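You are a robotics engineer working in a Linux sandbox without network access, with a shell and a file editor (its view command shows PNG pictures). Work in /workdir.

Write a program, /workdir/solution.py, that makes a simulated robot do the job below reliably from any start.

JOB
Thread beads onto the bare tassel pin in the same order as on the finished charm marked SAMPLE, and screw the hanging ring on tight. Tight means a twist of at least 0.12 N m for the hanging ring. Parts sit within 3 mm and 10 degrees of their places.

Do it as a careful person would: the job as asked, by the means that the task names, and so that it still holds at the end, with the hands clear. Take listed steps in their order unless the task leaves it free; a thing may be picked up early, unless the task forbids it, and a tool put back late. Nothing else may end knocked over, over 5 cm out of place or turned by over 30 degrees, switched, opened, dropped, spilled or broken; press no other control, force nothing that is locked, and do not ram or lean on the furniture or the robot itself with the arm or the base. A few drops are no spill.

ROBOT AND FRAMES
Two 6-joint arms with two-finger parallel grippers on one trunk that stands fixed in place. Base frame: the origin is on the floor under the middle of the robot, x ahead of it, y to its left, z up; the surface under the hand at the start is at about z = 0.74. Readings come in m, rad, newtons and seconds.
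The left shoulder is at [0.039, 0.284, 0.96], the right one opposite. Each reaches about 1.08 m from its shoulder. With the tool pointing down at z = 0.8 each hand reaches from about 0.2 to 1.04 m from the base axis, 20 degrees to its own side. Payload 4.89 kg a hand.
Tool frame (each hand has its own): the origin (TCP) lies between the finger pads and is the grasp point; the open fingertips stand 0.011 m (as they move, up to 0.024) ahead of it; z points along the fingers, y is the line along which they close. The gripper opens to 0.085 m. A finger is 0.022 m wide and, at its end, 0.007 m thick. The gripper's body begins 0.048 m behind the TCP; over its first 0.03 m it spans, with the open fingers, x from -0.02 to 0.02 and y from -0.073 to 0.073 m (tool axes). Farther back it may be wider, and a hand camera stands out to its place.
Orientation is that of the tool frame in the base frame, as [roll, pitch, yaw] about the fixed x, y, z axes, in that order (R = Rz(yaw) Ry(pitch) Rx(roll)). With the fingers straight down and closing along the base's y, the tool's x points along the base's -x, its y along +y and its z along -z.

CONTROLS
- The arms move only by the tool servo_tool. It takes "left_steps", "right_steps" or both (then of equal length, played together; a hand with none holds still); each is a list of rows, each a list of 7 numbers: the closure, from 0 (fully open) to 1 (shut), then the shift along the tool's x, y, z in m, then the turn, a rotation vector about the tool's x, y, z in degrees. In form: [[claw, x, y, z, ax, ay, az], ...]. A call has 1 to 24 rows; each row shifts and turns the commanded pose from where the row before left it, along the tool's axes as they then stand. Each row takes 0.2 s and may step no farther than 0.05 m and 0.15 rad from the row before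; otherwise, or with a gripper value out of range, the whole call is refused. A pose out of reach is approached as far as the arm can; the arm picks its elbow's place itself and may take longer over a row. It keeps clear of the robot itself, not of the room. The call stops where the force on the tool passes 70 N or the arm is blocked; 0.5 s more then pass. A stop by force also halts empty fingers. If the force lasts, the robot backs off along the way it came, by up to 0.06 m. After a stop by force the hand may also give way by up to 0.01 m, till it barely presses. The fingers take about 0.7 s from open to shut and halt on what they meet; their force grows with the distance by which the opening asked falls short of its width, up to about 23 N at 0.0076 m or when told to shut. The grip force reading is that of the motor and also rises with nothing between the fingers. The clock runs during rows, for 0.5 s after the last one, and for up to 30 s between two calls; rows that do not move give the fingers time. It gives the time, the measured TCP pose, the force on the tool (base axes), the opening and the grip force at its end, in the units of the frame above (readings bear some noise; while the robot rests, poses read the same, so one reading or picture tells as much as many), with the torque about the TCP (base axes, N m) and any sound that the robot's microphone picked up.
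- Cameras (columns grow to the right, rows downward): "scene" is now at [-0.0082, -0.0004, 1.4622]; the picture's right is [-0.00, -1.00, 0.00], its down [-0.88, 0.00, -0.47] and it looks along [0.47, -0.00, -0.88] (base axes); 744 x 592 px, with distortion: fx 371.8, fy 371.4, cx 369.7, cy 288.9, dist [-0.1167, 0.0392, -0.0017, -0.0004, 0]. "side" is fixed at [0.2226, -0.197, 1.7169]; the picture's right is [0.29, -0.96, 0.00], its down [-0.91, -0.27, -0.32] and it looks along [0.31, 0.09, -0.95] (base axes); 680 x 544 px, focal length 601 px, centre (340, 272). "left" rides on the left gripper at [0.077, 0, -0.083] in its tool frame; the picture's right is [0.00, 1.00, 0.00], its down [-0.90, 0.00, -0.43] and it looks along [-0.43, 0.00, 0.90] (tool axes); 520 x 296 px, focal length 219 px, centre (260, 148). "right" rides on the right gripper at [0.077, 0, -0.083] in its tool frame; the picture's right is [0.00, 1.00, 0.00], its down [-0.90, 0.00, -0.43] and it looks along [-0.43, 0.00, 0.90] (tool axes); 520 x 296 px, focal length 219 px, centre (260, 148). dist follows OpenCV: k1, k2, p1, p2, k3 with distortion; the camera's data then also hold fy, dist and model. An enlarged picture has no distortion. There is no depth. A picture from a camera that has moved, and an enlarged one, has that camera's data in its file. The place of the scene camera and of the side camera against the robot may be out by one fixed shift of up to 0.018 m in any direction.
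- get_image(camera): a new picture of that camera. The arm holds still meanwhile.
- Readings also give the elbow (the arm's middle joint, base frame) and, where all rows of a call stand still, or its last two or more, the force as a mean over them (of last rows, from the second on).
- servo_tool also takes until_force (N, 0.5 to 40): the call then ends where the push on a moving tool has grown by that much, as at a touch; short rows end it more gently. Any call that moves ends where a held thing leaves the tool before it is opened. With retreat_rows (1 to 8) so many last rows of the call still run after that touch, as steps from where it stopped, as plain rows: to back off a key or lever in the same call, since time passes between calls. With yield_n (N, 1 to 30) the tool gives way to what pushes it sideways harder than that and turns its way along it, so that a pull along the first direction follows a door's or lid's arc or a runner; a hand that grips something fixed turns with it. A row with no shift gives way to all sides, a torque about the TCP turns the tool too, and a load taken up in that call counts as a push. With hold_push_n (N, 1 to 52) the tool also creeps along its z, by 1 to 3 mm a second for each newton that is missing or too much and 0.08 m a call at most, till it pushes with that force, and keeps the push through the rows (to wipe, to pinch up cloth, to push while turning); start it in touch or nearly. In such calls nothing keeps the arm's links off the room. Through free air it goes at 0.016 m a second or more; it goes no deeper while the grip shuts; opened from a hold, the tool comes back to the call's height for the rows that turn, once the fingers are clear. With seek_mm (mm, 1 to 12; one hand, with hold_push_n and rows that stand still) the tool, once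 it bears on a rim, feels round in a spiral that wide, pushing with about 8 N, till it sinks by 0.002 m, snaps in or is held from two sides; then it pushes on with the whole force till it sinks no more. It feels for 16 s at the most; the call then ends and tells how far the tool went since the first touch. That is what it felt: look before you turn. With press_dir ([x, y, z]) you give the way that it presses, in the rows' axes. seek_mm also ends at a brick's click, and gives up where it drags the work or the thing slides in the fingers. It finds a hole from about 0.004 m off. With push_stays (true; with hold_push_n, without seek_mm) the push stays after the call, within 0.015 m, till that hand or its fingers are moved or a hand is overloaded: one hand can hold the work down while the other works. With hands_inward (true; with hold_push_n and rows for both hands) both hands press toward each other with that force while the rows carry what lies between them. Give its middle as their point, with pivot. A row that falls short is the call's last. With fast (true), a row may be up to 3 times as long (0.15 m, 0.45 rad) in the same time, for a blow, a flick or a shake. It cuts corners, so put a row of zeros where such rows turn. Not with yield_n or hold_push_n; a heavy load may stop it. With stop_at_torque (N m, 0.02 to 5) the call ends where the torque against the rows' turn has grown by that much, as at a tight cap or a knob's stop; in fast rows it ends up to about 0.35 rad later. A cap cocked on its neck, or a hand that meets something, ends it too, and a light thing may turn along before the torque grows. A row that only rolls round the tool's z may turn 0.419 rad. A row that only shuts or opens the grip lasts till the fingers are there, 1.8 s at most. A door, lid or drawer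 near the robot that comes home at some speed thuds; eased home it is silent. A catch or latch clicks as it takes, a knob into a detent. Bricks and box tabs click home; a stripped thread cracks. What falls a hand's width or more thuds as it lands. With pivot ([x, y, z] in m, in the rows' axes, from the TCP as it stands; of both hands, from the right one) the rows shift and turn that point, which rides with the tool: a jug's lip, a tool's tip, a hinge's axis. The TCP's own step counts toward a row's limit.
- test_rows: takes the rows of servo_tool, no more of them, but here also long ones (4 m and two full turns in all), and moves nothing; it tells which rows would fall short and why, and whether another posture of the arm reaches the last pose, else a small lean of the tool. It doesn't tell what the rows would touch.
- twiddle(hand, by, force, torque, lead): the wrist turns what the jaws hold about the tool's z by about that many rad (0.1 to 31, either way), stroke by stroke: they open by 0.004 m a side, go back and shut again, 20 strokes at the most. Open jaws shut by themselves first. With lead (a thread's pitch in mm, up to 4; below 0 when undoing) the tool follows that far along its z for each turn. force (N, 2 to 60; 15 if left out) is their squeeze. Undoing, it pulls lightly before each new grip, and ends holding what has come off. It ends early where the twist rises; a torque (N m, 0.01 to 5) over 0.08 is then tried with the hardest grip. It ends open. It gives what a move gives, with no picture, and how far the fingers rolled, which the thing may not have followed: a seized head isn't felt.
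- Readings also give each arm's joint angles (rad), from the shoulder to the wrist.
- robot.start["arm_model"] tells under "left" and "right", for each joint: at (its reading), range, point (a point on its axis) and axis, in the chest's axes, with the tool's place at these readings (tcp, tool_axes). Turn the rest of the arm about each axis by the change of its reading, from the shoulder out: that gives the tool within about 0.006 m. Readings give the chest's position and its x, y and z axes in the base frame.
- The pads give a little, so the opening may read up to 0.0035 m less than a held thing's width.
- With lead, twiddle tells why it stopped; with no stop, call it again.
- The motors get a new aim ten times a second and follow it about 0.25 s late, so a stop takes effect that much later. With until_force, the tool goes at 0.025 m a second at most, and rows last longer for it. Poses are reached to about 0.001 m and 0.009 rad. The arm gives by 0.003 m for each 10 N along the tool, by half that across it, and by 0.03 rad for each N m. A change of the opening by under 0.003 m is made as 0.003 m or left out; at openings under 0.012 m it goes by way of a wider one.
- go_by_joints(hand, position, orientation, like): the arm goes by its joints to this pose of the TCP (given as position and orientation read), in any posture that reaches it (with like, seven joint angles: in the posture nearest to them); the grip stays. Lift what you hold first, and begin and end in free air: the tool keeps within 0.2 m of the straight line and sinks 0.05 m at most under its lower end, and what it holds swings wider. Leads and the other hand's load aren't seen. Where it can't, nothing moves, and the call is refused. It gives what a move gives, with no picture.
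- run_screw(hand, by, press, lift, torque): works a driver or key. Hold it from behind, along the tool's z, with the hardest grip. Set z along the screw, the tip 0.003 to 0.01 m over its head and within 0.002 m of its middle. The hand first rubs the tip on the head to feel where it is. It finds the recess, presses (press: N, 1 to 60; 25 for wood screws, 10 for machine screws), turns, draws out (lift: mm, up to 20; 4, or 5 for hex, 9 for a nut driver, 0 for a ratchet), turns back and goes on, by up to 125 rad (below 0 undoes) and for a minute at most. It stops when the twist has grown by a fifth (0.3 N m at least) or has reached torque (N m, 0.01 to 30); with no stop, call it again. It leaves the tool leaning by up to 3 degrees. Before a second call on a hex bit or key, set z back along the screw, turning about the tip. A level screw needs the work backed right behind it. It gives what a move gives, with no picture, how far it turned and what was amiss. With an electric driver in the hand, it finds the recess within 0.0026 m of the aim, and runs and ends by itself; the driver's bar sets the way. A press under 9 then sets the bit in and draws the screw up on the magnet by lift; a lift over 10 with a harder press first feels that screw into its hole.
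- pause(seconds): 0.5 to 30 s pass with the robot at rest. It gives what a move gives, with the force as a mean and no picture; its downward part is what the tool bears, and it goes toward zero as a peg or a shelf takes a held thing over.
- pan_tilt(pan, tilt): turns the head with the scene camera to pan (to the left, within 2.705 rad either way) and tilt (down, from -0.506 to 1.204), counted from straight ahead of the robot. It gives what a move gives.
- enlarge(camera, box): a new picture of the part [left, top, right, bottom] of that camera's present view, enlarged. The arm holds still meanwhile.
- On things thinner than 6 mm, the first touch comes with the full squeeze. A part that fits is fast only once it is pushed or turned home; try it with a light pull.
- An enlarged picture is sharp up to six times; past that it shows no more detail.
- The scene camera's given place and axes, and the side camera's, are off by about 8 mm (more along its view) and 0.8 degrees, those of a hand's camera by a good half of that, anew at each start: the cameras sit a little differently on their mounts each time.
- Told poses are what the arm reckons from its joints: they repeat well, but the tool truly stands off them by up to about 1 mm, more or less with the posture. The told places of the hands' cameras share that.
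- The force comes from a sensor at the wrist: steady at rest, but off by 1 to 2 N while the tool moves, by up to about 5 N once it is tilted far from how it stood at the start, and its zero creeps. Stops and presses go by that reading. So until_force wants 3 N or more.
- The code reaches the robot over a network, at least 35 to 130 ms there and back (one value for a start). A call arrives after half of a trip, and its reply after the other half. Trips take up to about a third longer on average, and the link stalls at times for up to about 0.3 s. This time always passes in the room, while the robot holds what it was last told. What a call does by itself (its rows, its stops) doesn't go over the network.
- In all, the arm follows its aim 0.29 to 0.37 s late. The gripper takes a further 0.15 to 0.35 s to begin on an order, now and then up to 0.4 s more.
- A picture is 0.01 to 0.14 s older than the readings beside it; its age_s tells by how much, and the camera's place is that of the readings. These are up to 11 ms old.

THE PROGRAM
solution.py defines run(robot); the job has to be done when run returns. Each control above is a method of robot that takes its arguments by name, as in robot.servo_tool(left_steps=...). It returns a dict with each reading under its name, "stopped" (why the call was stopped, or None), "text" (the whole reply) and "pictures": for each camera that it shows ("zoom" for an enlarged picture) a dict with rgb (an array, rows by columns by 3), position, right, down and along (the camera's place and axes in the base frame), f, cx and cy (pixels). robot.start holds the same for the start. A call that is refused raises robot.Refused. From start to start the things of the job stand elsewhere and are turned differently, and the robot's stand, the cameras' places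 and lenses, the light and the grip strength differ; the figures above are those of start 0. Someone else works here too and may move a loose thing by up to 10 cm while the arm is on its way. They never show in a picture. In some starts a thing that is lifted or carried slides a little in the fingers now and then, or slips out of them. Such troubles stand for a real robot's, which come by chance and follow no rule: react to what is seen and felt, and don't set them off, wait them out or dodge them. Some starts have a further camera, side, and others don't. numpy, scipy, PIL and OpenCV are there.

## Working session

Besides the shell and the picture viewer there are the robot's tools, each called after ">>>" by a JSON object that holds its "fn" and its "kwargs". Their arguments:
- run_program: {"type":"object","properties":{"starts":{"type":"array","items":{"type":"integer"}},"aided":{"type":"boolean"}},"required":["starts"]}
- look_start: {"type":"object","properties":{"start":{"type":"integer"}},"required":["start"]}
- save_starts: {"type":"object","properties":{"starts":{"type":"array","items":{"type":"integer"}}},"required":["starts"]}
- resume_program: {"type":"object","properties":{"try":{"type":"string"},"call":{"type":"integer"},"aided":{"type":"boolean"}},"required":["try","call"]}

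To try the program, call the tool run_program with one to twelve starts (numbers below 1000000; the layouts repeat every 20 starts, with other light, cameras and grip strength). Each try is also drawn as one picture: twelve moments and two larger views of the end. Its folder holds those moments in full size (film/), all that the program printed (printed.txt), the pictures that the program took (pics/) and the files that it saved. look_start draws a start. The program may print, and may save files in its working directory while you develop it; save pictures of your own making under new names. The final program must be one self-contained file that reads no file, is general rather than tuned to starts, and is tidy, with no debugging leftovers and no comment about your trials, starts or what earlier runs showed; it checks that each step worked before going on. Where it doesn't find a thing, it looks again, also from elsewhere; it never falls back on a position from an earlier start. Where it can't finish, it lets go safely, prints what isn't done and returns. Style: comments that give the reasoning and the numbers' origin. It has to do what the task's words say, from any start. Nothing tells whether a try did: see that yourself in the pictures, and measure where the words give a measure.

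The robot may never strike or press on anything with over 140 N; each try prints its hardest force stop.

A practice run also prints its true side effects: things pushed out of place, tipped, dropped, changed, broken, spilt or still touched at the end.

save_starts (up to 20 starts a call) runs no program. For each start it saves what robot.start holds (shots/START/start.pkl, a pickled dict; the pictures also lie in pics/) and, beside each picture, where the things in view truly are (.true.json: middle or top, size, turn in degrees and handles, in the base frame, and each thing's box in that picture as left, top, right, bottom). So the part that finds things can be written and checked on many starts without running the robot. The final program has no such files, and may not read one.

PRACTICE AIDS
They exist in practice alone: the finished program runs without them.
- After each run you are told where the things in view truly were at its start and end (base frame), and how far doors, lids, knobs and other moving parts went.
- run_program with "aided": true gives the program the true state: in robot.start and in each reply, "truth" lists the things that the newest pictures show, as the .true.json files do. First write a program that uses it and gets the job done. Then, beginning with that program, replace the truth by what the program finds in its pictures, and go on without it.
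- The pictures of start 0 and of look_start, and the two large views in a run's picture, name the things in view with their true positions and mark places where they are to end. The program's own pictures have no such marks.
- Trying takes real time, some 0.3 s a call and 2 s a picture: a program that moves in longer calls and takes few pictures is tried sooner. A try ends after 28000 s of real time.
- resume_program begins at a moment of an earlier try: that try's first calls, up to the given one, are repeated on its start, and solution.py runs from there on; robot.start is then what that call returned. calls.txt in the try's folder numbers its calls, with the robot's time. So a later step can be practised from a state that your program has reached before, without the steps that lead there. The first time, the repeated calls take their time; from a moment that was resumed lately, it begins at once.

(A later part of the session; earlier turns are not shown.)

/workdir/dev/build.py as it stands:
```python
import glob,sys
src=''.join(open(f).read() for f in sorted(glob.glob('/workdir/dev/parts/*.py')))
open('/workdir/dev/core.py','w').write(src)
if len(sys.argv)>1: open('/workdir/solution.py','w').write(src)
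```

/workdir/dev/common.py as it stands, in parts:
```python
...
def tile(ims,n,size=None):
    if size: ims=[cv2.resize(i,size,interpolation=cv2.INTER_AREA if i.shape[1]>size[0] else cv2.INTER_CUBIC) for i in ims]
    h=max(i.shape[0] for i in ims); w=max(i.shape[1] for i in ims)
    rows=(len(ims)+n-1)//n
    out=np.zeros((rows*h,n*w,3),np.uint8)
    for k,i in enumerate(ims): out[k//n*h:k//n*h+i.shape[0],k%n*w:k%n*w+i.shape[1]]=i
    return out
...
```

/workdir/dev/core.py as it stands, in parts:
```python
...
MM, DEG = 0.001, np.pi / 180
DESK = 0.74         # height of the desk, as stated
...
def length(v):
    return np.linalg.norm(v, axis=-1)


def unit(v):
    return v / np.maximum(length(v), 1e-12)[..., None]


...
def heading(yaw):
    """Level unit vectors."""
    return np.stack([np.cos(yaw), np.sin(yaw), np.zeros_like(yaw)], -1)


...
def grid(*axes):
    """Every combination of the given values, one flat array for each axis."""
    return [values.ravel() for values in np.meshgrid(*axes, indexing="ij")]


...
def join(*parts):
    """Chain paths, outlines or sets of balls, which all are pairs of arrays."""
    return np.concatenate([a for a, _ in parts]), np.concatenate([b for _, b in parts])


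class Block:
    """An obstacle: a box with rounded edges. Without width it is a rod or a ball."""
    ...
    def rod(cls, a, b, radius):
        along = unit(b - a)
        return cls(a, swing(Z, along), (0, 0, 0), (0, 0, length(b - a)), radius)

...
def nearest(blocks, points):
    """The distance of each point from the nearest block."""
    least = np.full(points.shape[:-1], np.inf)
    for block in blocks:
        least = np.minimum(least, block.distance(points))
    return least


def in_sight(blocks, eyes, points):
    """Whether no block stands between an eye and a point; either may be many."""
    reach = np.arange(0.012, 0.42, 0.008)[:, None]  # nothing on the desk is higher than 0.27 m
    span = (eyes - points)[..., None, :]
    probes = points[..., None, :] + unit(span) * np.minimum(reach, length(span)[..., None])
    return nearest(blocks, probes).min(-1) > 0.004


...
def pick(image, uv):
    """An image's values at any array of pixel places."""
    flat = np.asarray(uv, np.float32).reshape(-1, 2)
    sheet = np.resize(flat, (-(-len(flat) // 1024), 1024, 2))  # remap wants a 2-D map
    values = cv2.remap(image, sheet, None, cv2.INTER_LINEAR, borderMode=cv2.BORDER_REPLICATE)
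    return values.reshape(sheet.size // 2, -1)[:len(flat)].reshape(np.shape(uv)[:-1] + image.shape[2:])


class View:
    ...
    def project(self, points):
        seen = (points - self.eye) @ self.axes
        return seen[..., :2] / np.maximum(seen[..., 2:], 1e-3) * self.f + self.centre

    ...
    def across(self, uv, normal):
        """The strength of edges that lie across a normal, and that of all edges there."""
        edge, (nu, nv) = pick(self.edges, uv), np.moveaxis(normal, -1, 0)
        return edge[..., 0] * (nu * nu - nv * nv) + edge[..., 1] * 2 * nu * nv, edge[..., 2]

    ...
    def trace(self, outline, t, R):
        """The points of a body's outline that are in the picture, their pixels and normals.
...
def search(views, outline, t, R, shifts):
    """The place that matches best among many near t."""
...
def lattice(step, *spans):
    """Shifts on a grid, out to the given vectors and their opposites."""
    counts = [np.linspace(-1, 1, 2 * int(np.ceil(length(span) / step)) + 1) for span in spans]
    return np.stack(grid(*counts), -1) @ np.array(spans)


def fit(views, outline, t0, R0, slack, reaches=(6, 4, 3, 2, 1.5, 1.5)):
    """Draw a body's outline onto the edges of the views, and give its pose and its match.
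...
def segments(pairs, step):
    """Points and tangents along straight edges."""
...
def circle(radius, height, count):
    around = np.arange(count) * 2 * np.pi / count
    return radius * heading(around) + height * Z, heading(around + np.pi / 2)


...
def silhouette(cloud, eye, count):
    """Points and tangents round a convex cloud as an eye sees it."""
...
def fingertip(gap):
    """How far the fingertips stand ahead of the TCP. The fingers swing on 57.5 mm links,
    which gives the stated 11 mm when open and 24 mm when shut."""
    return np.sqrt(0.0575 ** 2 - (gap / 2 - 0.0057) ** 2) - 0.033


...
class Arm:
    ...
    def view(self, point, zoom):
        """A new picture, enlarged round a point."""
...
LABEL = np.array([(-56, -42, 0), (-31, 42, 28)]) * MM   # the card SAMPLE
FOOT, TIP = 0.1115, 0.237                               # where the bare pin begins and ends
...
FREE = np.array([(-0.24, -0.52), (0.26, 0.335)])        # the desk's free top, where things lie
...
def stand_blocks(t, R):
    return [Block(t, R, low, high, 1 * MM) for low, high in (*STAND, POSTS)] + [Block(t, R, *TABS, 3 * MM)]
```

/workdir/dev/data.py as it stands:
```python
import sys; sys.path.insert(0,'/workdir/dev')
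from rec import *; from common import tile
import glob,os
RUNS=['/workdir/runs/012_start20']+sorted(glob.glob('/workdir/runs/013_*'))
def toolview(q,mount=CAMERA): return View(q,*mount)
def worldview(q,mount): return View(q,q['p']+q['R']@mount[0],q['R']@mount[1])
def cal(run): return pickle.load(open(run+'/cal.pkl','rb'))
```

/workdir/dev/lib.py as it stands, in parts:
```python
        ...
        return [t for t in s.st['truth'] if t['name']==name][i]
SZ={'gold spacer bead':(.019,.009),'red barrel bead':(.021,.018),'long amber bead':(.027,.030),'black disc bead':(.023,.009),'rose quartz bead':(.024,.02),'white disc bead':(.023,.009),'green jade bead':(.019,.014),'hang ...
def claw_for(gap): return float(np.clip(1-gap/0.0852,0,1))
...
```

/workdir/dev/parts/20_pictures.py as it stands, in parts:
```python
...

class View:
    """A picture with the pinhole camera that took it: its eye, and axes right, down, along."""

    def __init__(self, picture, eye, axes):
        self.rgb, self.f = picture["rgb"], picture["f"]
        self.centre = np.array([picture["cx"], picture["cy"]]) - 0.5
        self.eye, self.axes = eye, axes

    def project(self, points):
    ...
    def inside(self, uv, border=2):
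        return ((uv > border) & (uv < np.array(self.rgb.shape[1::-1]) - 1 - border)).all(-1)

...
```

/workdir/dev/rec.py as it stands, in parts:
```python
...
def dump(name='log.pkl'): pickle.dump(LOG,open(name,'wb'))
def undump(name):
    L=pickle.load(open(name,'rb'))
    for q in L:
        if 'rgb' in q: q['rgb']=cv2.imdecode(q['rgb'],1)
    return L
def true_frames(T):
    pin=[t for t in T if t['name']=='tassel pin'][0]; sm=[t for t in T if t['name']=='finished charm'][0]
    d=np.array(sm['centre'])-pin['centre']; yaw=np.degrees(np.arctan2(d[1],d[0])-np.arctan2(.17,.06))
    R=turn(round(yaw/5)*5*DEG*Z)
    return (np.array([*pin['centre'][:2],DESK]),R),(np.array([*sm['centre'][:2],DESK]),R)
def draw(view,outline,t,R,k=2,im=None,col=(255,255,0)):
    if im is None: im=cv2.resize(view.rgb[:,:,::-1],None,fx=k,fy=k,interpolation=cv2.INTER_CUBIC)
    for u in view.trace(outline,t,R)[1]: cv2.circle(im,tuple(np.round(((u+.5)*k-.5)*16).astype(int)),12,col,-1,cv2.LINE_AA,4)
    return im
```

View /workdir/dev/v.png

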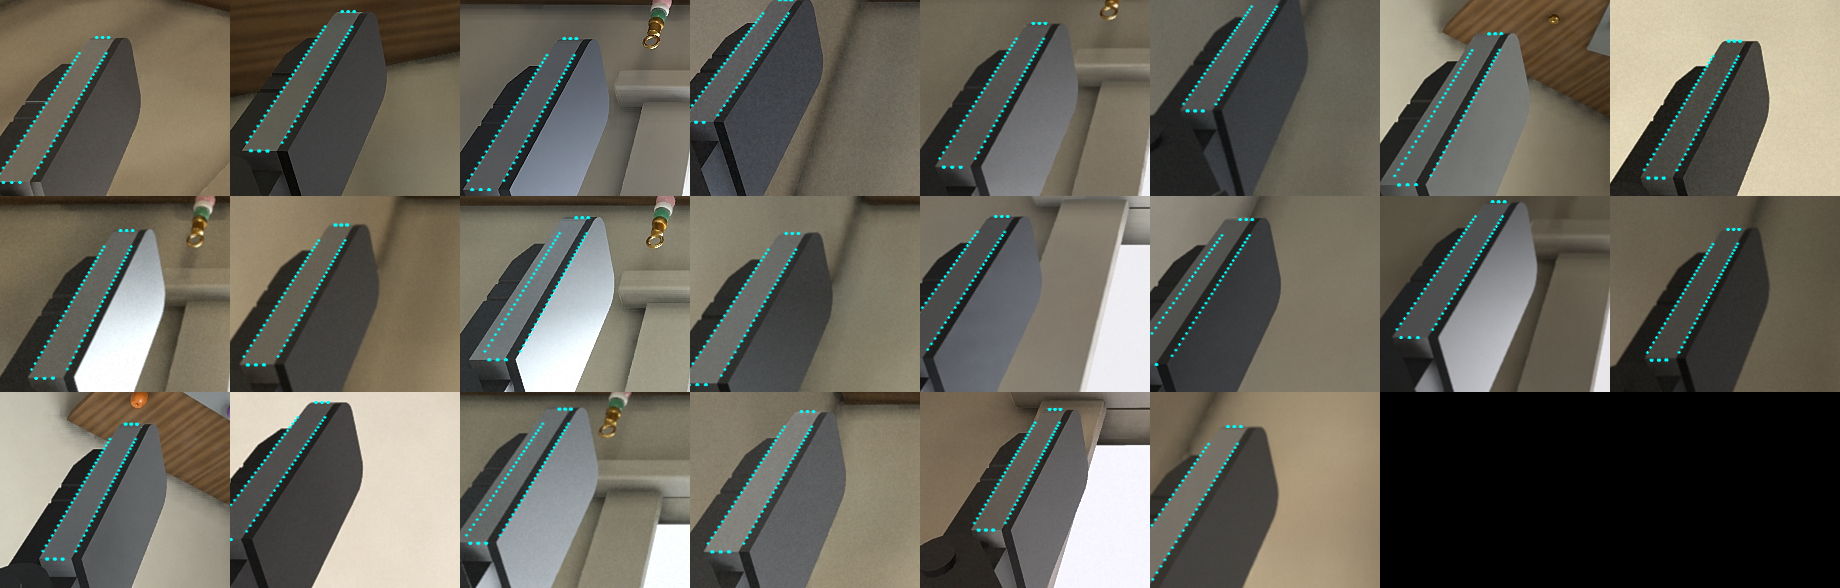

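```bash
cd /workdir/dev; cat > t_pad.py <<'E'
from data import *
def pad_outline(p):
    inner,outer,short,long,face,end,half=np.array(p)*MM; tip=fingertip(OPEN); g=OPEN/2; back=tip-long
    pairs=[[(x,g+y,tip-.007),(x,g+y,back+MM)] for x,y in ((half,face),(half,inner),(half,outer),(-half,face))]
    pairs+=[[(half,g+inner+.8*MM,z),(half,g+outer-.8*MM,z)] for z in (tip-short,back)]*4
    pairs+=[[(-.006,g+face,tip+end),(.006,g+face,tip+end)],[(-.009,g+face,back),(.009,g+face,back)]]
    pairs=np.array(pairs)
    out=segments(np.r_[pairs,pairs*(1,-1,1)],0.001)
    return lambda eye: out
p=np.array([1.8,7.0,2.5,37.0,0.3,0.0,11]); I=np.eye(3)
D=[]
for run in RUNS:
    L=undump(run+'/log.pkl')
    for h in ('left','right'):
        D.append((run,h,[toolview(q) for q in L if q['tag']=='far' and q['hand']==h],[toolview(q) for q in L if q['tag']=='pad' and q['hand']==h]))
def fitall(p):
    o=pad_outline(p); out=[]
    for run,h,far,V in D:
        t=search(far,o,np.zeros(3),I,lattice(1.5*MM,*(CAMERA[1].T*np.array([[.012],[.012],[.021]]))))
        t,R,s0=fit(far,o,t,I,[.01]*3+[.01]*3,(3,2))
        t=search(V,o,t,R,lattice(.4*MM,*(CAMERA[1].T*np.array([[.002],[.002],[.004]]))))
        out.append(fit(V,o,t,R,[.01]*3+[.01]*3,(3,2,2,1.5)))
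    return out
def sharp(p,F):
    o=pad_outline(p)
    return np.mean([np.log1p(np.maximum(v.across(*v.trace(o,t,R)[1:])[0],0)).mean() for (_,_,_,V),(t,R,s) in zip(D,F) for v in V])
for it in range(4):
    F=fitall(p)
    for k in range(6):
        g=np.arange(-1,1.01,.1); p[k]+=g[np.argmax([sharp(p+d*np.eye(7)[k],F) for d in g])]
    print(p,np.mean([f[2] for f in F]))
F=fitall(p); ims=[]; M={}
for (run,h,far,V),(t,R,s) in zip(D,F):
    m=M.setdefault(run,{})[h]=(R.T@(CAMERA[0]-t),R.T@CAMERA[1])
    print(run[-2:],h,round(s,2),((m[0]-CAMERA[0])@CAMERA[1]*1000).round(1),Rotation.from_matrix(CAMERA[1].T@m[1]).as_rotvec(degrees=True).round(2))
    ims.append(draw(V[0],pad_outline(p),t,R,1)[100:,150:380])
for run in M: pickle.dump(M[run],open(run+'/cal.pkl','wb'))
cv2.imwrite('/workdir/dev/v.png',tile(ims,8))
E
time python t_pad.py
```

```text
[ 1.9  7.   2.6 37.   0.2  0.5 11. ] 0.9009635930107623
[ 1.9  7.   2.6 37.   0.3  0.7 11. ] 0.9080679027396407
[ 1.9  7.   2.6 37.   0.3  0.7 11. ] 0.9102466726606463
[ 1.9  7.   2.6 37.   0.3  0.7 11. ] 0.9102466726606463
20 left 0.87 [-0.6 -2.2 -0.6] [ 0.53  0.53 -0.24]
20 right 0.94 [-1.8  1.3  1.7] [-0.42 -0.68 -0.31]
21 left 0.91 [-1.9 -3.7  1.7] [-0.32  0.09 -0.12]
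21 right 0.89 [ 4.2  3.6 -5.5] [ 0.    0.05 -0.46]
22 left 0.85 [-2.7 -0.3  1.6] [-0.16 -0.34  0.03]
22 right 0.88 [-0.4  5.4 -7.3] [ 0.28 -0.16 -0.1 ]
23 left 0.91 [-1.7 -0.7  3.8] [ 0.11 -0.12  0.74]
23 right 0.91 [-1.8 -4.8 -5.9] [ 0.19  0.07 -0.28]
24 left 0.91 [-4.7 -1.9  1.1] [-0.04  0.08  0.5 ]
24 right 0.92 [-0.2 -2.  -2. ] [-0.23 -0.    0.22]
27 left 0.91 [-2.8  1.2  2. ] [ 0.25 -0.05  0.07]
27 right 0.94 [-0.8 -1.8  2.8] [0.24 0.06 0.1 ]
28 left 0.96 [2.5 0.1 0.2] [-0.12  0.94 -0.25]
28 right 0.95 [1.5 1.5 4. ] [ 0.41 -0.06 -0.07]
30 left 0.91 [-2.4  4.   1.7] [ 0.39 -0.49 -0.28]
30 right 0.88 [ 0.1 -3.7 -8.6] [-0.16 -0.11  0.46]
32 left 0.89 [-2.6 -3.1 -5.2] [ 0.02 -0.34 -0.08]
32 right 0.95 [2.3 3.8 1.8] [ 0.49 -0.2   0.08]
34 left 0.84 [ 2.4  0.9 -1.9] [-0.02 -0.15 -0.  ]
34 right 0.92 [-2.7  1.3  1. ] [ 0.22 -0.08  0.16]
38 left 0.94 [ -2.    0.  -11.2] [0.39 0.04 0.11]
38 right 0.95 [ 0.3 -1.6  7.9] [-0.47  0.2   0.08]
real	0m24.889s
user	0m23.253s
sys	0m3.226s
```

View /workdir/dev/v.png

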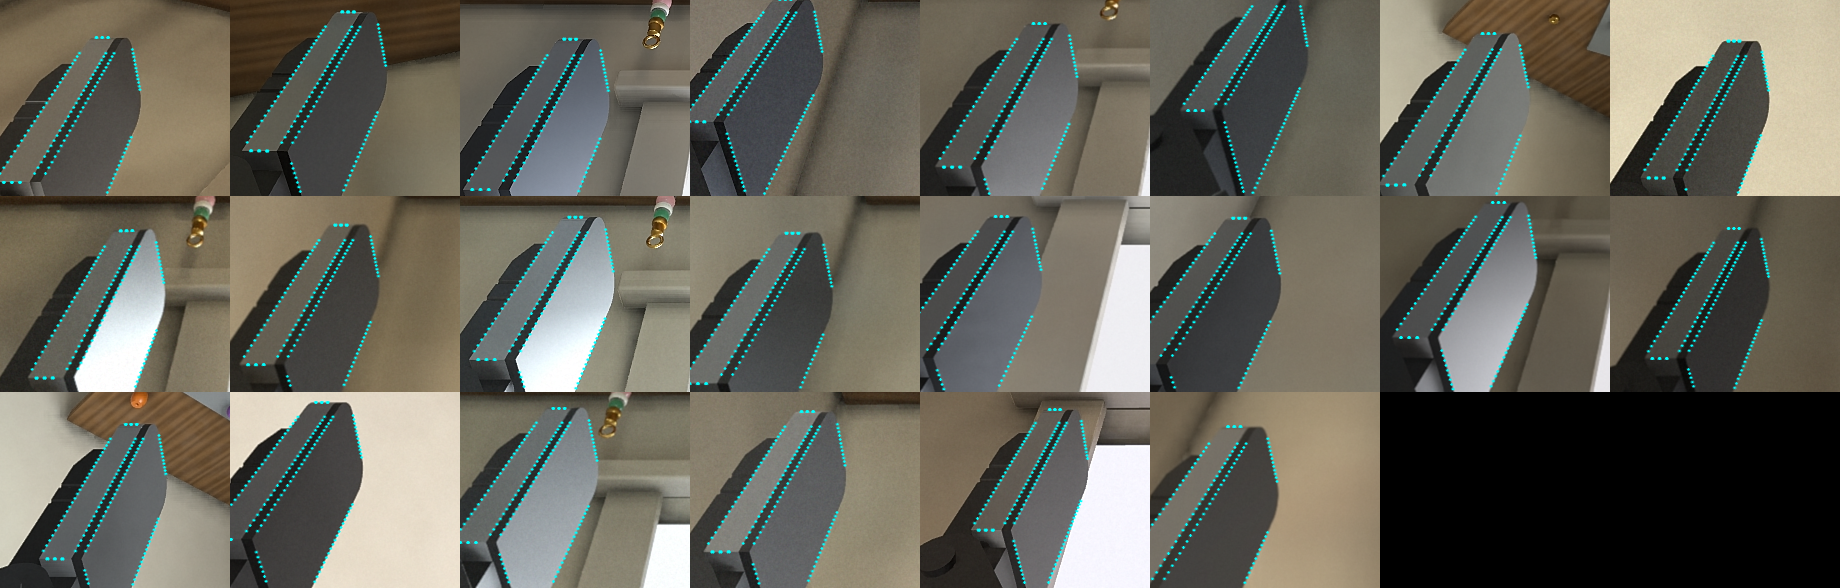

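```bash
cd /workdir/dev; cat > t_th.py <<'E'
from data import *
rows={}
for run in RUNS:
    M=cal(run)
    for q in undump(run+'/log.pkl'):
        if q['tag']=='thing':
            v=worldview(q,M[q['hand']]); u=v.project(np.array(q['thing']['centre']))
            rows.setdefault(q['thing']['name'],[]).append(cv2.getRectSubPix(v.rgb[:,:,::-1].copy(),(130,130),tuple(u)))
ims=[]
for k in sorted(rows): ims+=(rows[k]+[np.zeros((130,130,3),np.uint8)]*14)[:14]
cv2.imwrite('/workdir/dev/v.png',tile(ims,14))
E
python t_th.py
```

```text
(no output)
```

View /workdir/dev/v.png

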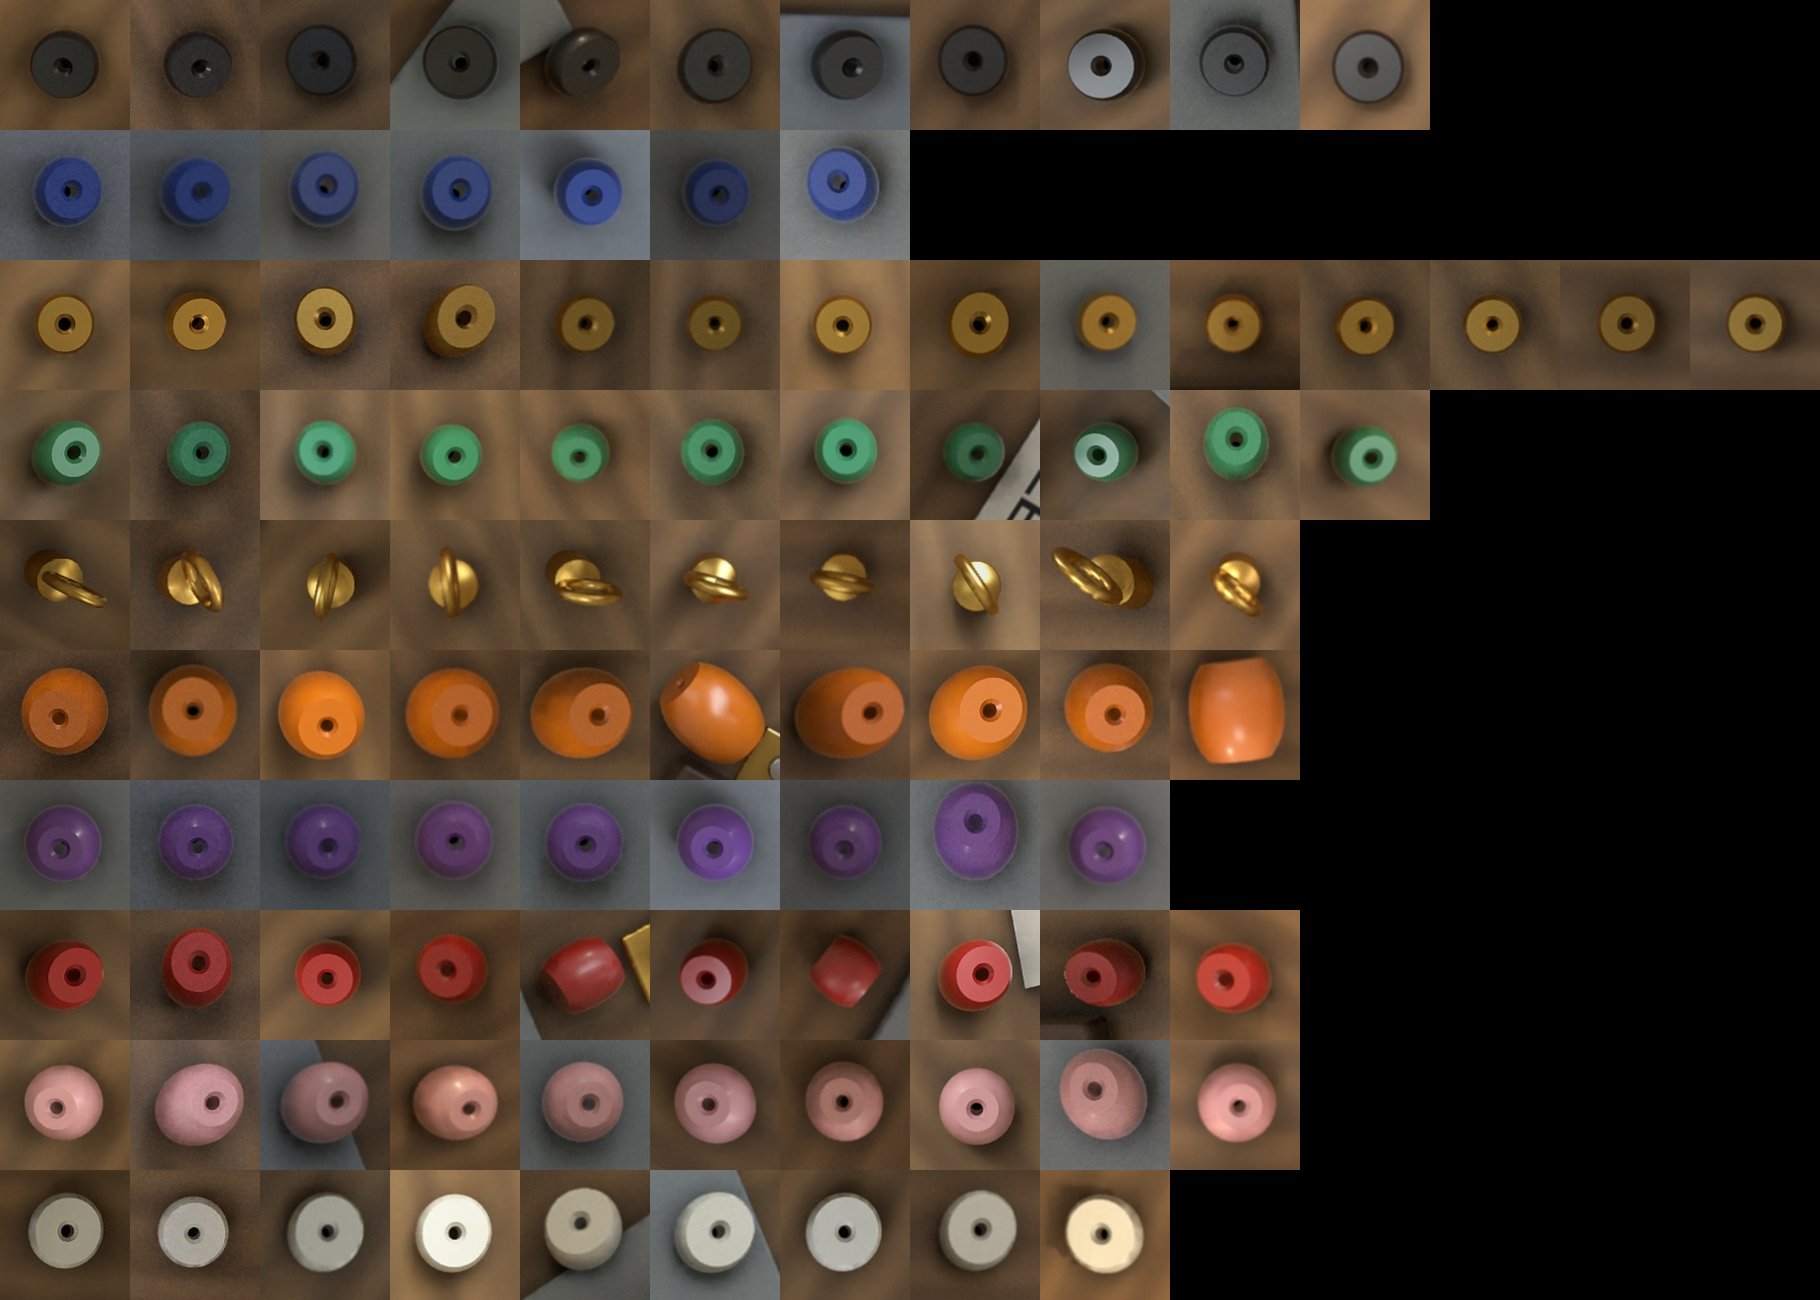

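```bash
cd /workdir/dev; cat > parts/25_parts.py <<'E'


# ---------------------------------------------------------------- beads and ring

@dataclass(frozen=True)
class Kind:
    """A kind of bead: a barrel about z with two flat faces, its middle at the origin."""
    name: str
    width: float
    height: float
    face: float     # width of the flat faces
    colour: tuple   # 8-bit RGB in ordinary light

    @cached_property
    def cloud(self):
        """Points on the surface; its profile is a circular arc."""
        bulge, half = (self.width - self.face) / 2 + 1e-6, self.height / 2
        arc = (half ** 2 + bulge ** 2) / (2 * bulge)
        return np.vstack([circle(self.width / 2 - arc + np.sqrt(arc ** 2 - z ** 2), z, 40)[0]
                          for z in np.linspace(-half, half, 9)])

    def outline(self, eye):
        """The silhouette and, on a face that looks toward the eye, its rim and the hole."""
        parts = [silhouette(self.cloud, eye, 48)]
        if abs(eye[2]) - self.height / 2 > 0.2 * length(eye):
            z = np.sign(eye[2]) * self.height / 2
            parts += [circle(self.face / 2, z, 20), circle(BORE / 2, z - np.sign(z) * CHAMFER, 12)]
        return join(*parts)


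class Ring(Kind):
    """The hanging ring: a cap, which is its barrel, under a loop in the x-z plane."""
    LOOP, WIRE, RISE = 8.35 * MM, 1.65 * MM, 19 * MM    # the loop's radii; its middle over the cap's

    @cached_property
    def loop(self):
        points, tangents = circle(self.LOOP, 0, 24)
        return points[:, [0, 2, 1]] + self.RISE * Z, tangents[:, [0, 2, 1]]

    def outline(self, eye):
        middle, tangents = self.loop
        edge = self.WIRE * unit(np.cross(tangents, eye - middle))
        return join(silhouette(self.cloud, eye, 32), (middle + edge, tangents), (middle - edge, tangents))


BORE, CHAMFER = 4.2 * MM, 1.2 * MM
KINDS = [Kind(name, width * MM, height * MM, face * MM, colour) for name, width, height, face, colour in [
    ("gold spacer", 19, 9, 17, (160, 115, 40)),
    ("red barrel", 21, 18, 15.5, (150, 40, 35)),
    ("long amber", 27, 30, 18, (195, 100, 35)),
    ("black disc", 23, 9, 20.5, (55, 52, 48)),
    ("rose quartz", 24, 20, 13.5, (190, 130, 128)),
    ("white disc", 23, 9, 20.5, (190, 183, 165)),
    ("green jade", 19, 14, 13, (65, 135, 88)),
    ("blue barrel", 21, 18, 15.5, (52, 68, 130)),
    ("purple amethyst", 24, 20, 13.5, (98, 58, 122))]]
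RING = Ring("hanging ring", 15 * MM, 12 * MM, 15 * MM, (160, 115, 40))
E
python build.py; cat >> data.py <<'E'
BYNAME={k.name:k for k in KINDS+[RING]}
def kind_of(t): return BYNAME[t['name'].replace(' bead','')]
def things(runs=None):
    out=[]
    for run in runs or RUNS:
        M=cal(run)
        for q in undump(run+'/log.pkl'):
            if q['tag']=='thing': out.append((run[-2:],worldview(q,M[q['hand']]),q['thing']))
    return out
E
cat > t_prof.py <<'E'
from data import *
import core
D=things()
def sharp(v,o,t,R): return np.log1p(np.maximum(v.across(*v.trace(o,t,R)[1:])[0],0)).mean()
errs=[]
for k0 in KINDS:
    S=[(v,np.array(t['centre'])) for s,v,t in D if kind_of(t) is k0 and abs(t.get('tilt',0))<2]
    k=k0
    for it in range(3):
        F=[]
        for v,c in S:
            c=c.copy(); c[2]=DESK+k.height/2+(0.006 if c[2]>DESK+k.height/2+.003 else 0)
            t=search([v],k.outline,c,np.eye(3),lattice(.5*MM,.004*X,.004*Y))
            F.append(fit([v],k.outline,t,np.eye(3),[.002,.002,1e-4,1e-3,1e-3,1e-5],(2,1.5,1.5)))
        for f in ('width','face'):
            g=np.arange(-1.5,1.51,.1)*MM
            c=[replace(k,**{f:getattr(k,f)+d}) for d in g]; c=[x for x in c if x.face<x.width]
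            k=c[np.argmax([np.mean([sharp(v,x.outline,t,R) for (v,_),(t,R,s) in zip(S,F)]) for x in c])]
    e=np.array([t-c for (v,c),(t,R,s) in zip(S,F)])[:,:2]*1000; errs+=list(e)
    print(k.name,len(S),round(k.width*1000,1),round(k.face*1000,1),np.round([f[2] for f in F],2))
    if k.name in('white disc','gold spacer'):
        for r in np.arange(1.6,3.9,.2):
            print(round(r,1),[round(np.mean([sharp(v,lambda e:circle(r*MM,k.height/2-d*MM,24),t,R) for (v,_),(t,R,s) in zip(S,F)]),2) for d in (0,.6,1.2,2)])
print(np.mean(errs,0),np.std(errs,0),np.abs(errs).max(0))
print([t for s,v,t in D if t.get('tilt',0)>2][:3])
E
time python t_prof.py
```

```text
gold spacer 22 16.8 16.7 [0.98 0.93 0.91 0.85 0.91 0.89 0.95 0.95 0.92 0.92 0.92 0.95 0.95 0.97 0.91 0.94 0.95 0.94 0.94 0.92 0.94 0.94]
1.6 [np.float64(4.45), np.float64(4.66), np.float64(4.77), np.float64(4.8)]
1.8 [np.float64(4.72), np.float64(4.97), np.float64(5.11), np.float64(5.11)]
2.0 [np.float64(4.59), np.float64(4.91), np.float64(5.09), np.float64(5.12)]
2.2 [np.float64(4.04), np.float64(4.43), np.float64(4.72), np.float64(4.85)]
2.4 [np.float64(3.25), np.float64(3.64), np.float64(4.01), np.float64(4.31)]
2.6 [np.float64(2.75), np.float64(2.9), np.float64(3.23), np.float64(3.65)]
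2.8 [np.float64(2.87), np.float64(2.86), np.float64(2.92), np.float64(3.19)]
3.0 [np.float64(3.3), np.float64(3.2), np.float64(3.08), np.float64(2.98)]
3.2 [np.float64(3.61), np.float64(3.48), np.float64(3.24), np.float64(2.87)]
3.4 [np.float64(3.52), np.float64(3.39), np.float64(3.12), np.float64(2.68)]
3.6 [np.float64(3.04), np.float64(2.92), np.float64(2.67), np.float64(2.3)]
3.8 [np.float64(2.18), np.float64(2.08), np.float64(1.94), np.float64(1.73)]
red barrel 8 21.1 16.2 [0.91 0.86 0.94 0.88 0.93 0.92 0.87 0.92]
long amber 8 27.4 18.2 [0.87 0.92 0.92 0.93 0.93 0.94 0.95 0.92]
black disc 10 22.5 20.0 [0.84 0.72 0.84 0.92 0.88 0.86 0.93 0.88 0.87 0.92]
rose quartz 10 24.3 13.6 [0.91 0.86 0.88 0.9  0.89 0.93 0.92 0.92 0.87 0.9 ]
white disc 8 23.1 20.5 [0.97 0.96 0.93 0.98 0.96 0.93 0.98 0.97]
1.6 [np.float64(5.7), np.float64(5.91), np.float64(5.99), np.float64(5.97)]
1.8 [np.float64(6.02), np.float64(6.17), np.float64(6.21), np.float64(6.14)]
2.0 [np.float64(5.92), np.float64(6.07), np.float64(6.11), np.float64(6.04)]
2.2 [np.float64(5.43), np.float64(5.6), np.float64(5.66), np.float64(5.62)]
2.4 [np.float64(4.64), np.float64(4.8), np.float64(4.91), np.float64(4.95)]
2.6 [np.float64(3.74), np.float64(3.83), np.float64(3.95), np.float64(4.09)]
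2.8 [np.float64(3.27), np.float64(3.13), np.float64(3.11), np.float64(3.3)]
3.0 [np.float64(3.19), np.float64(3.03), np.float64(2.89), np.float64(2.81)]
3.2 [np.float64(3.21), np.float64(3.13), np.float64(2.97), np.float64(2.69)]
3.4 [np.float64(3.02), np.float64(2.97), np.float64(2.83), np.float64(2.53)]
3.6 [np.float64(2.52), np.float64(2.47), np.float64(2.36), np.float64(2.14)]
3.8 [np.float64(1.71), np.float64(1.7), np.float64(1.64), np.float64(1.56)]
green jade 11 19.0 14.1 [0.89 0.86 0.89 0.9  0.88 0.92 0.91 0.86 0.91 0.88 0.88]
blue barrel 7 19.8 16.1 [0.77 0.82 0.88 0.89 0.9  0.83 0.88]
purple amethyst 9 24.0 13.6 [0.85 0.67 0.7  0.78 0.76 0.87 0.78 0.78 0.83]
[0.0653 0.1425] [1.0624 0.6601] [3.098  2.2974]
[{'name': 'black disc bead', 'centre': [0.698, -0.16, 0.748], 'size': [0.023, 0.023, 0.009], 'yaw': 92.0, 'tilt': 19, 'foot_top_z': [0.739, 0.756]}, {'name': 'white disc bead', 'centre': [0.497, -0.273, 0.748], 'size': [0.023, 0.023, 0.009], 'yaw': -87.0, 'tilt': 23, 'foot_top_z': [0.739, 0.757]}, {'name': 'red barrel bead', 'centre': [0.678, -0.145, 0.75], 'size': [0.021, 0.021, 0.018], 'yaw': -174.0, 'tilt': 85, 'foot_top_z': [0.735, 0.764]}]
real	0m7.362s
user	0m7.473s
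sys	0m0.084s
```

```bash
cd /workdir/dev; python - <<'E'
p='parts/25_parts.py'; s=open(p).read()
for a,b in (('19, 9, 17,','19, 9, 16.7,'),('18, 15.5,','18, 16.2,'),('30, 18,','30, 18.2,'),('9, 20.5,','9, 20.3,'),('20, 13.5,','20, 13.6,'),('14, 13,','14, 14.1,'),('4.2 * MM, 1.2 * MM','3.8 * MM, 1.3 * MM')): s=s.replace(a,b)
open(p,'w').write(s)
E
python build.py; cat > t_col.py <<'E'
from data import *
D=things()
wood={}
for run in RUNS:
    L=undump(run+'/log.pkl'); wood[run[-2:]]=np.median([np.median(q['rgb'].reshape(-1,3),0) for q in L if q['tag']=='survey'],0)
    print(run[-2:],wood[run[-2:]],np.log(wood[run[-2:]]/wood[run[-2:]][1])[[0,2]])
out={}
for s,v,t in D:
    k=kind_of(t); c=np.array(t['centre'])
    if k is RING: c[2]-=.008
    r=k.width/2*v.f/length(c-v.eye); u=v.project(c)
    rr,aa=grid(np.linspace(.4,.9,6)*r,np.arange(32)*np.pi/16)
    px=pick(v.rgb,u+np.c_[rr*np.cos(aa),rr*np.sin(aa)]).astype(float)+4
    lg=np.log(px); ch=lg[:,[0,2]]-lg[:,[1]]
    gr=np.median(pick(v.rgb,u+2.2*r*np.c_[np.cos(aa),np.sin(aa)]).astype(float)+4,0)
    out.setdefault(k.name,[]).append(np.r_[np.median(ch,0),np.median(ch,0)-np.log(wood[s]/wood[s][1])[[0,2]],np.log(np.percentile(px.mean(1),[15,50])/gr.mean())])
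for k,a in out.items():
    a=np.array(a); print(k.ljust(16),'mean',a.mean(0).round(2),'sd',a.std(0).round(2),'lum15',a[:,4].min().round(2),a[:,4].max().round(2),'lum50',a[:,5].min().round(2),a[:,5].max().round(2))
E
python t_col.py
```

```text
20 [83.  62.5 39.5] [ 0.2837 -0.4589]
21 [89.5 71.5 53. ] [ 0.2245 -0.2994]
22 [79.5 64.5 48.5] [ 0.2091 -0.2851]
23 [100.5  79.5  53.5] [ 0.2344 -0.3961]
24 [91.5 70.  46. ] [ 0.2678 -0.4199]
27 [87.  68.5 48. ] [ 0.2391 -0.3556]
28 [95.5 75.  54. ] [ 0.2416 -0.3285]
30 [90.5 68.  46.5] [ 0.2858 -0.3801]
32 [114.5  90.   66. ] [ 0.2408 -0.3102]
34 [102.   80.5  58. ] [ 0.2367 -0.3278]
38 [126.  96.  67.] [ 0.2719 -0.3597]
gold spacer      mean [ 0.25 -0.77  0.   -0.41 -0.    0.25] sd [0.06 0.09 0.05 0.07 0.23 0.17] lum15 -0.48 0.36 lum50 -0.04 0.66
black disc       mean [ 0.02 -0.05 -0.23  0.3  -0.51 -0.38] sd [0.04 0.07 0.03 0.05 0.25 0.26] lum15 -0.88 0.12 lum50 -0.69 0.36
rose quartz      mean [ 0.33 -0.04  0.08  0.31  0.29  0.54] sd [0.03 0.05 0.02 0.04 0.2  0.16] lum15 -0.01 0.56 lum50 0.28 0.73
green jade       mean [-0.52 -0.31 -0.77  0.05 -0.28  0.17] sd [0.13 0.07 0.11 0.06 0.16 0.17] lum15 -0.52 -0.01 lum50 -0.16 0.62
red barrel       mean [ 0.89 -0.11  0.64  0.25 -0.33  0.17] sd [0.12 0.07 0.11 0.06 0.23 0.09] lum15 -0.62 0.1 lum50 -0.02 0.34
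hanging ring     mean [ 0.29 -0.83  0.04 -0.46 -0.2   0.21] sd [0.03 0.06 0.03 0.06 0.13 0.12] lum15 -0.4 0.02 lum50 -0.05 0.43
purple amethyst  mean [ 0.37  0.52  0.12  0.88 -0.33 -0.09] sd [0.02 0.05 0.02 0.04 0.05 0.03] lum15 -0.43 -0.26 lum50 -0.13 -0.05
white disc       mean [ 0.03 -0.1  -0.22  0.26  0.72  0.81] sd [0.03 0.05 0.02 0.05 0.15 0.1 ] lum15 0.44 0.87 lum50 0.55 0.92
long amber       mean [ 0.6  -0.86  0.35 -0.51  0.12  0.34] sd [0.03 0.15 0.02 0.14 0.18 0.13] lum15 -0.31 0.41 lum50 -0.02 0.51
blue barrel      mean [-0.19  0.52 -0.44  0.86 -0.63 -0.21] sd [0.04 0.06 0.02 0.03 0.07 0.03] lum15 -0.75 -0.52 lum50 -0.25 -0.15
```

```bash
cd /workdir/dev; cat > parts/45_find.py <<'E'


# ---------------------------------------------------------------- finding things in pictures

def spots(view):
    """Places on the desk where something bead-sized differs from its surroundings, with the
    colour there, the clearest first. Asking that it differ in ten of twelve directions rules
    out the wood's grain and the board's edges and corners."""
    cell = 2 * MM
    x, y = np.meshgrid(np.arange(0.15, 1.25, cell), np.arange(-0.9, 0.9, cell))
    places = np.dstack([x, y, np.full_like(x, DESK + 0.01)])
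    shown = view.inside(view.project(places), 0)
    left, top, wide, high = cv2.boundingRect(shown.astype(np.uint8))
    if min(wide, high) < 10:
        return []
    places, shown = (array[top:top + high, left:left + wide] for array in (places, shown))
    colour = cv2.GaussianBlur(pick(tint(view.rgb), view.project(places)), (0, 0), 3.5 * MM / cell)
    cells = np.dstack(np.meshgrid(range(wide), range(high)))
    around = 0.023 / cell * heading(np.arange(12) * 30 * DEG)[:, :2]
    contrast = np.sort([length(colour - pick(colour, cells + step)) for step in around], 0)[2]
    contrast = cv2.GaussianBlur(contrast, (0, 0), 1.5) * shown
    peak = (contrast > SPOT) & (contrast == cv2.dilate(contrast, np.ones((13, 13))))
    order = np.argsort(-contrast[peak])
    return list(zip(places[peak][order], colour[peak][order], contrast[peak][order]))


SPOT = 0.06
E
python - <<'E'
p='parts/20_pictures.py'; s=open(p).read()
s=s.replace('''class View:''','''def tint(rgb):
    """Colours as log ratios red/green and blue/green, which light and shade leave alone, and
    a log lightness that counts for less."""
    log = np.log(np.asarray(rgb, np.float32) + 4)
    return np.stack([log[..., 0] - log[..., 1], log[..., 2] - log[..., 1], 0.4 * log.mean(-1)], -1)


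class View:''')
open(p,'w').write(s)
E
python build.py; cat > t_spot.py <<'E'
from data import *
import time
TP=[];FP=[];tabs=[]
for run in RUNS:
    M=cal(run); L=undump(run+'/log.pkl'); T=L[0]['truth']; pin,smp=true_frames(T)
    tall=stand_blocks(*pin)+stand_blocks(*smp)+[Block(*smp,*LABEL),Block.rod(pin[0]+FOOT*Z,pin[0]+TIP*Z,.002),Block.rod(smp[0]+FOOT*Z,smp[0]+.255*Z,.014)]
    loose=[t for t in T if t['name'].endswith(('bead','ring'))]; C=np.array([t['centre'] for t in loose])
    for q in L:
        if q['tag']=='survey':
            v=worldview(q,M[q['hand']]); t0=time.time(); S=spots(v); dt=time.time()-t0
            P=np.array([s[0] for s in S]).reshape(-1,3)
            for t,c in zip(loose,C):
                if v.inside(v.project(c),15) and in_sight(tall,v.eye,c):
                    d=length((P-c)[:,:2]); i=d.argmin(); TP.append((S[i][2] if d[i]<.012 else 0,d[i]*1000,t['name'],run[-2:]))
            for p,col,c in S:
                loc=(p-pin[0])@pin[1]
                if length((C-p)[:,:2]).min()>.014 and (loc[:2]>FREE[0]).all() and (loc[:2]<FREE[1]).all() and in_sight(tall,v.eye,p) and nearest(tall,p)>.008: FP.append((round(float(c),3),run[-2:],loc[:2].round(2)))
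        if q['tag']=='far2':
            v=worldview(q,M[q['hand']]); S=spots(v); P=np.array([s[0] for s in S]).reshape(-1,3)
            for st in (pin,smp):
                for sg in (-1,1):
                    c=st[0]+st[1]@[0,sg*.056,0.002]
                    if v.inside(v.project(c),10) and in_sight(tall,v.eye,c+.004*Z):
                        d=length((P-c)[:,:2]); i=d.argmin(); tabs.append(np.r_[S[i][2],d[i]*1000,i,len(S),S[i][1][:2]])
print(dt,len(TP),[(round(float(a),2),round(b),c,d) for a,b,c,d in sorted(TP)[:10]],max(t[1] for t in TP))
print(len(FP),sorted(FP,key=lambda x:-x[0])[:24])
tabs=np.array(tabs); print(len(tabs),np.percentile(tabs,[0,10,50,90,100],axis=0).round(2))
E
python t_spot.py
```

```text
0.04287433624267578 131 [(0.16, 5, 'white disc bead', '27'), (0.17, 5, 'black disc bead', '34'), (0.24, 7, 'white disc bead', '24'), (0.24, 2, 'black disc bead', '24'), (0.27, 2, 'hanging ring', '28'), (0.27, 2, 'black disc bead', '28'), (0.27, 7, 'black disc bead', '24'), (0.29, 3, 'rose quartz bead', '21'), (0.31, 1, 'black disc bead', '32'), (0.32, 1, 'rose quartz bead', '38')] 7.211102550927169
490 [(0.642, '32', array([-0.04, -0.26])), (0.613, '23', array([ 0.05, -0.3 ])), (0.568, '23', array([-0.02, -0.26])), (0.558, '20', array([-0.1 , -0.19])), (0.557, '32', array([-0.1 , -0.19])), (0.471, '38', array([-0.1 , -0.19])), (0.374, '23', array([-0.03, -0.26])), (0.318, '27', array([ 0.01, -0.1 ])), (0.302, '23', array([ 0.09, -0.12])), (0.284, '24', array([-0.19, -0.51])), (0.256, '27', array([-0.18, -0.51])), (0.249, '24', array([-0.14, -0.51])), (0.237, '24', array([-0.12, -0.51])), (0.236, '20', array([-0.24,  0.09])), (0.236, '21', array([-0.19, -0.51])), (0.233, '21', array([-0.24,  0.04])), (0.218, '20', array([-0.24,  0.14])), (0.209, '21', array([-0.15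, -0.51])), (0.209, '22', array([-0.14, -0.51])), (0.208, '32', array([-0.24,  0.22])), (0.207, '27', array([-0.12, -0.51])), (0.206, '32', array([-0.24,  0.05])), (0.205, '24', array([-0.01, -0.1 ])), (0.204, '22', array([-0.2 , -0.51]))]
76 [[  0.07   2.83   3.    73.     0.02  -1.14]
 [  0.2    4.47  14.5   87.     0.11  -0.86]
 [  0.26  12.17  31.   133.     0.26  -0.67]
 [  0.47  19.51  67.5  215.     0.45  -0.25]
 [  0.73  31.62 211.   242.     0.54  -0.04]]
```

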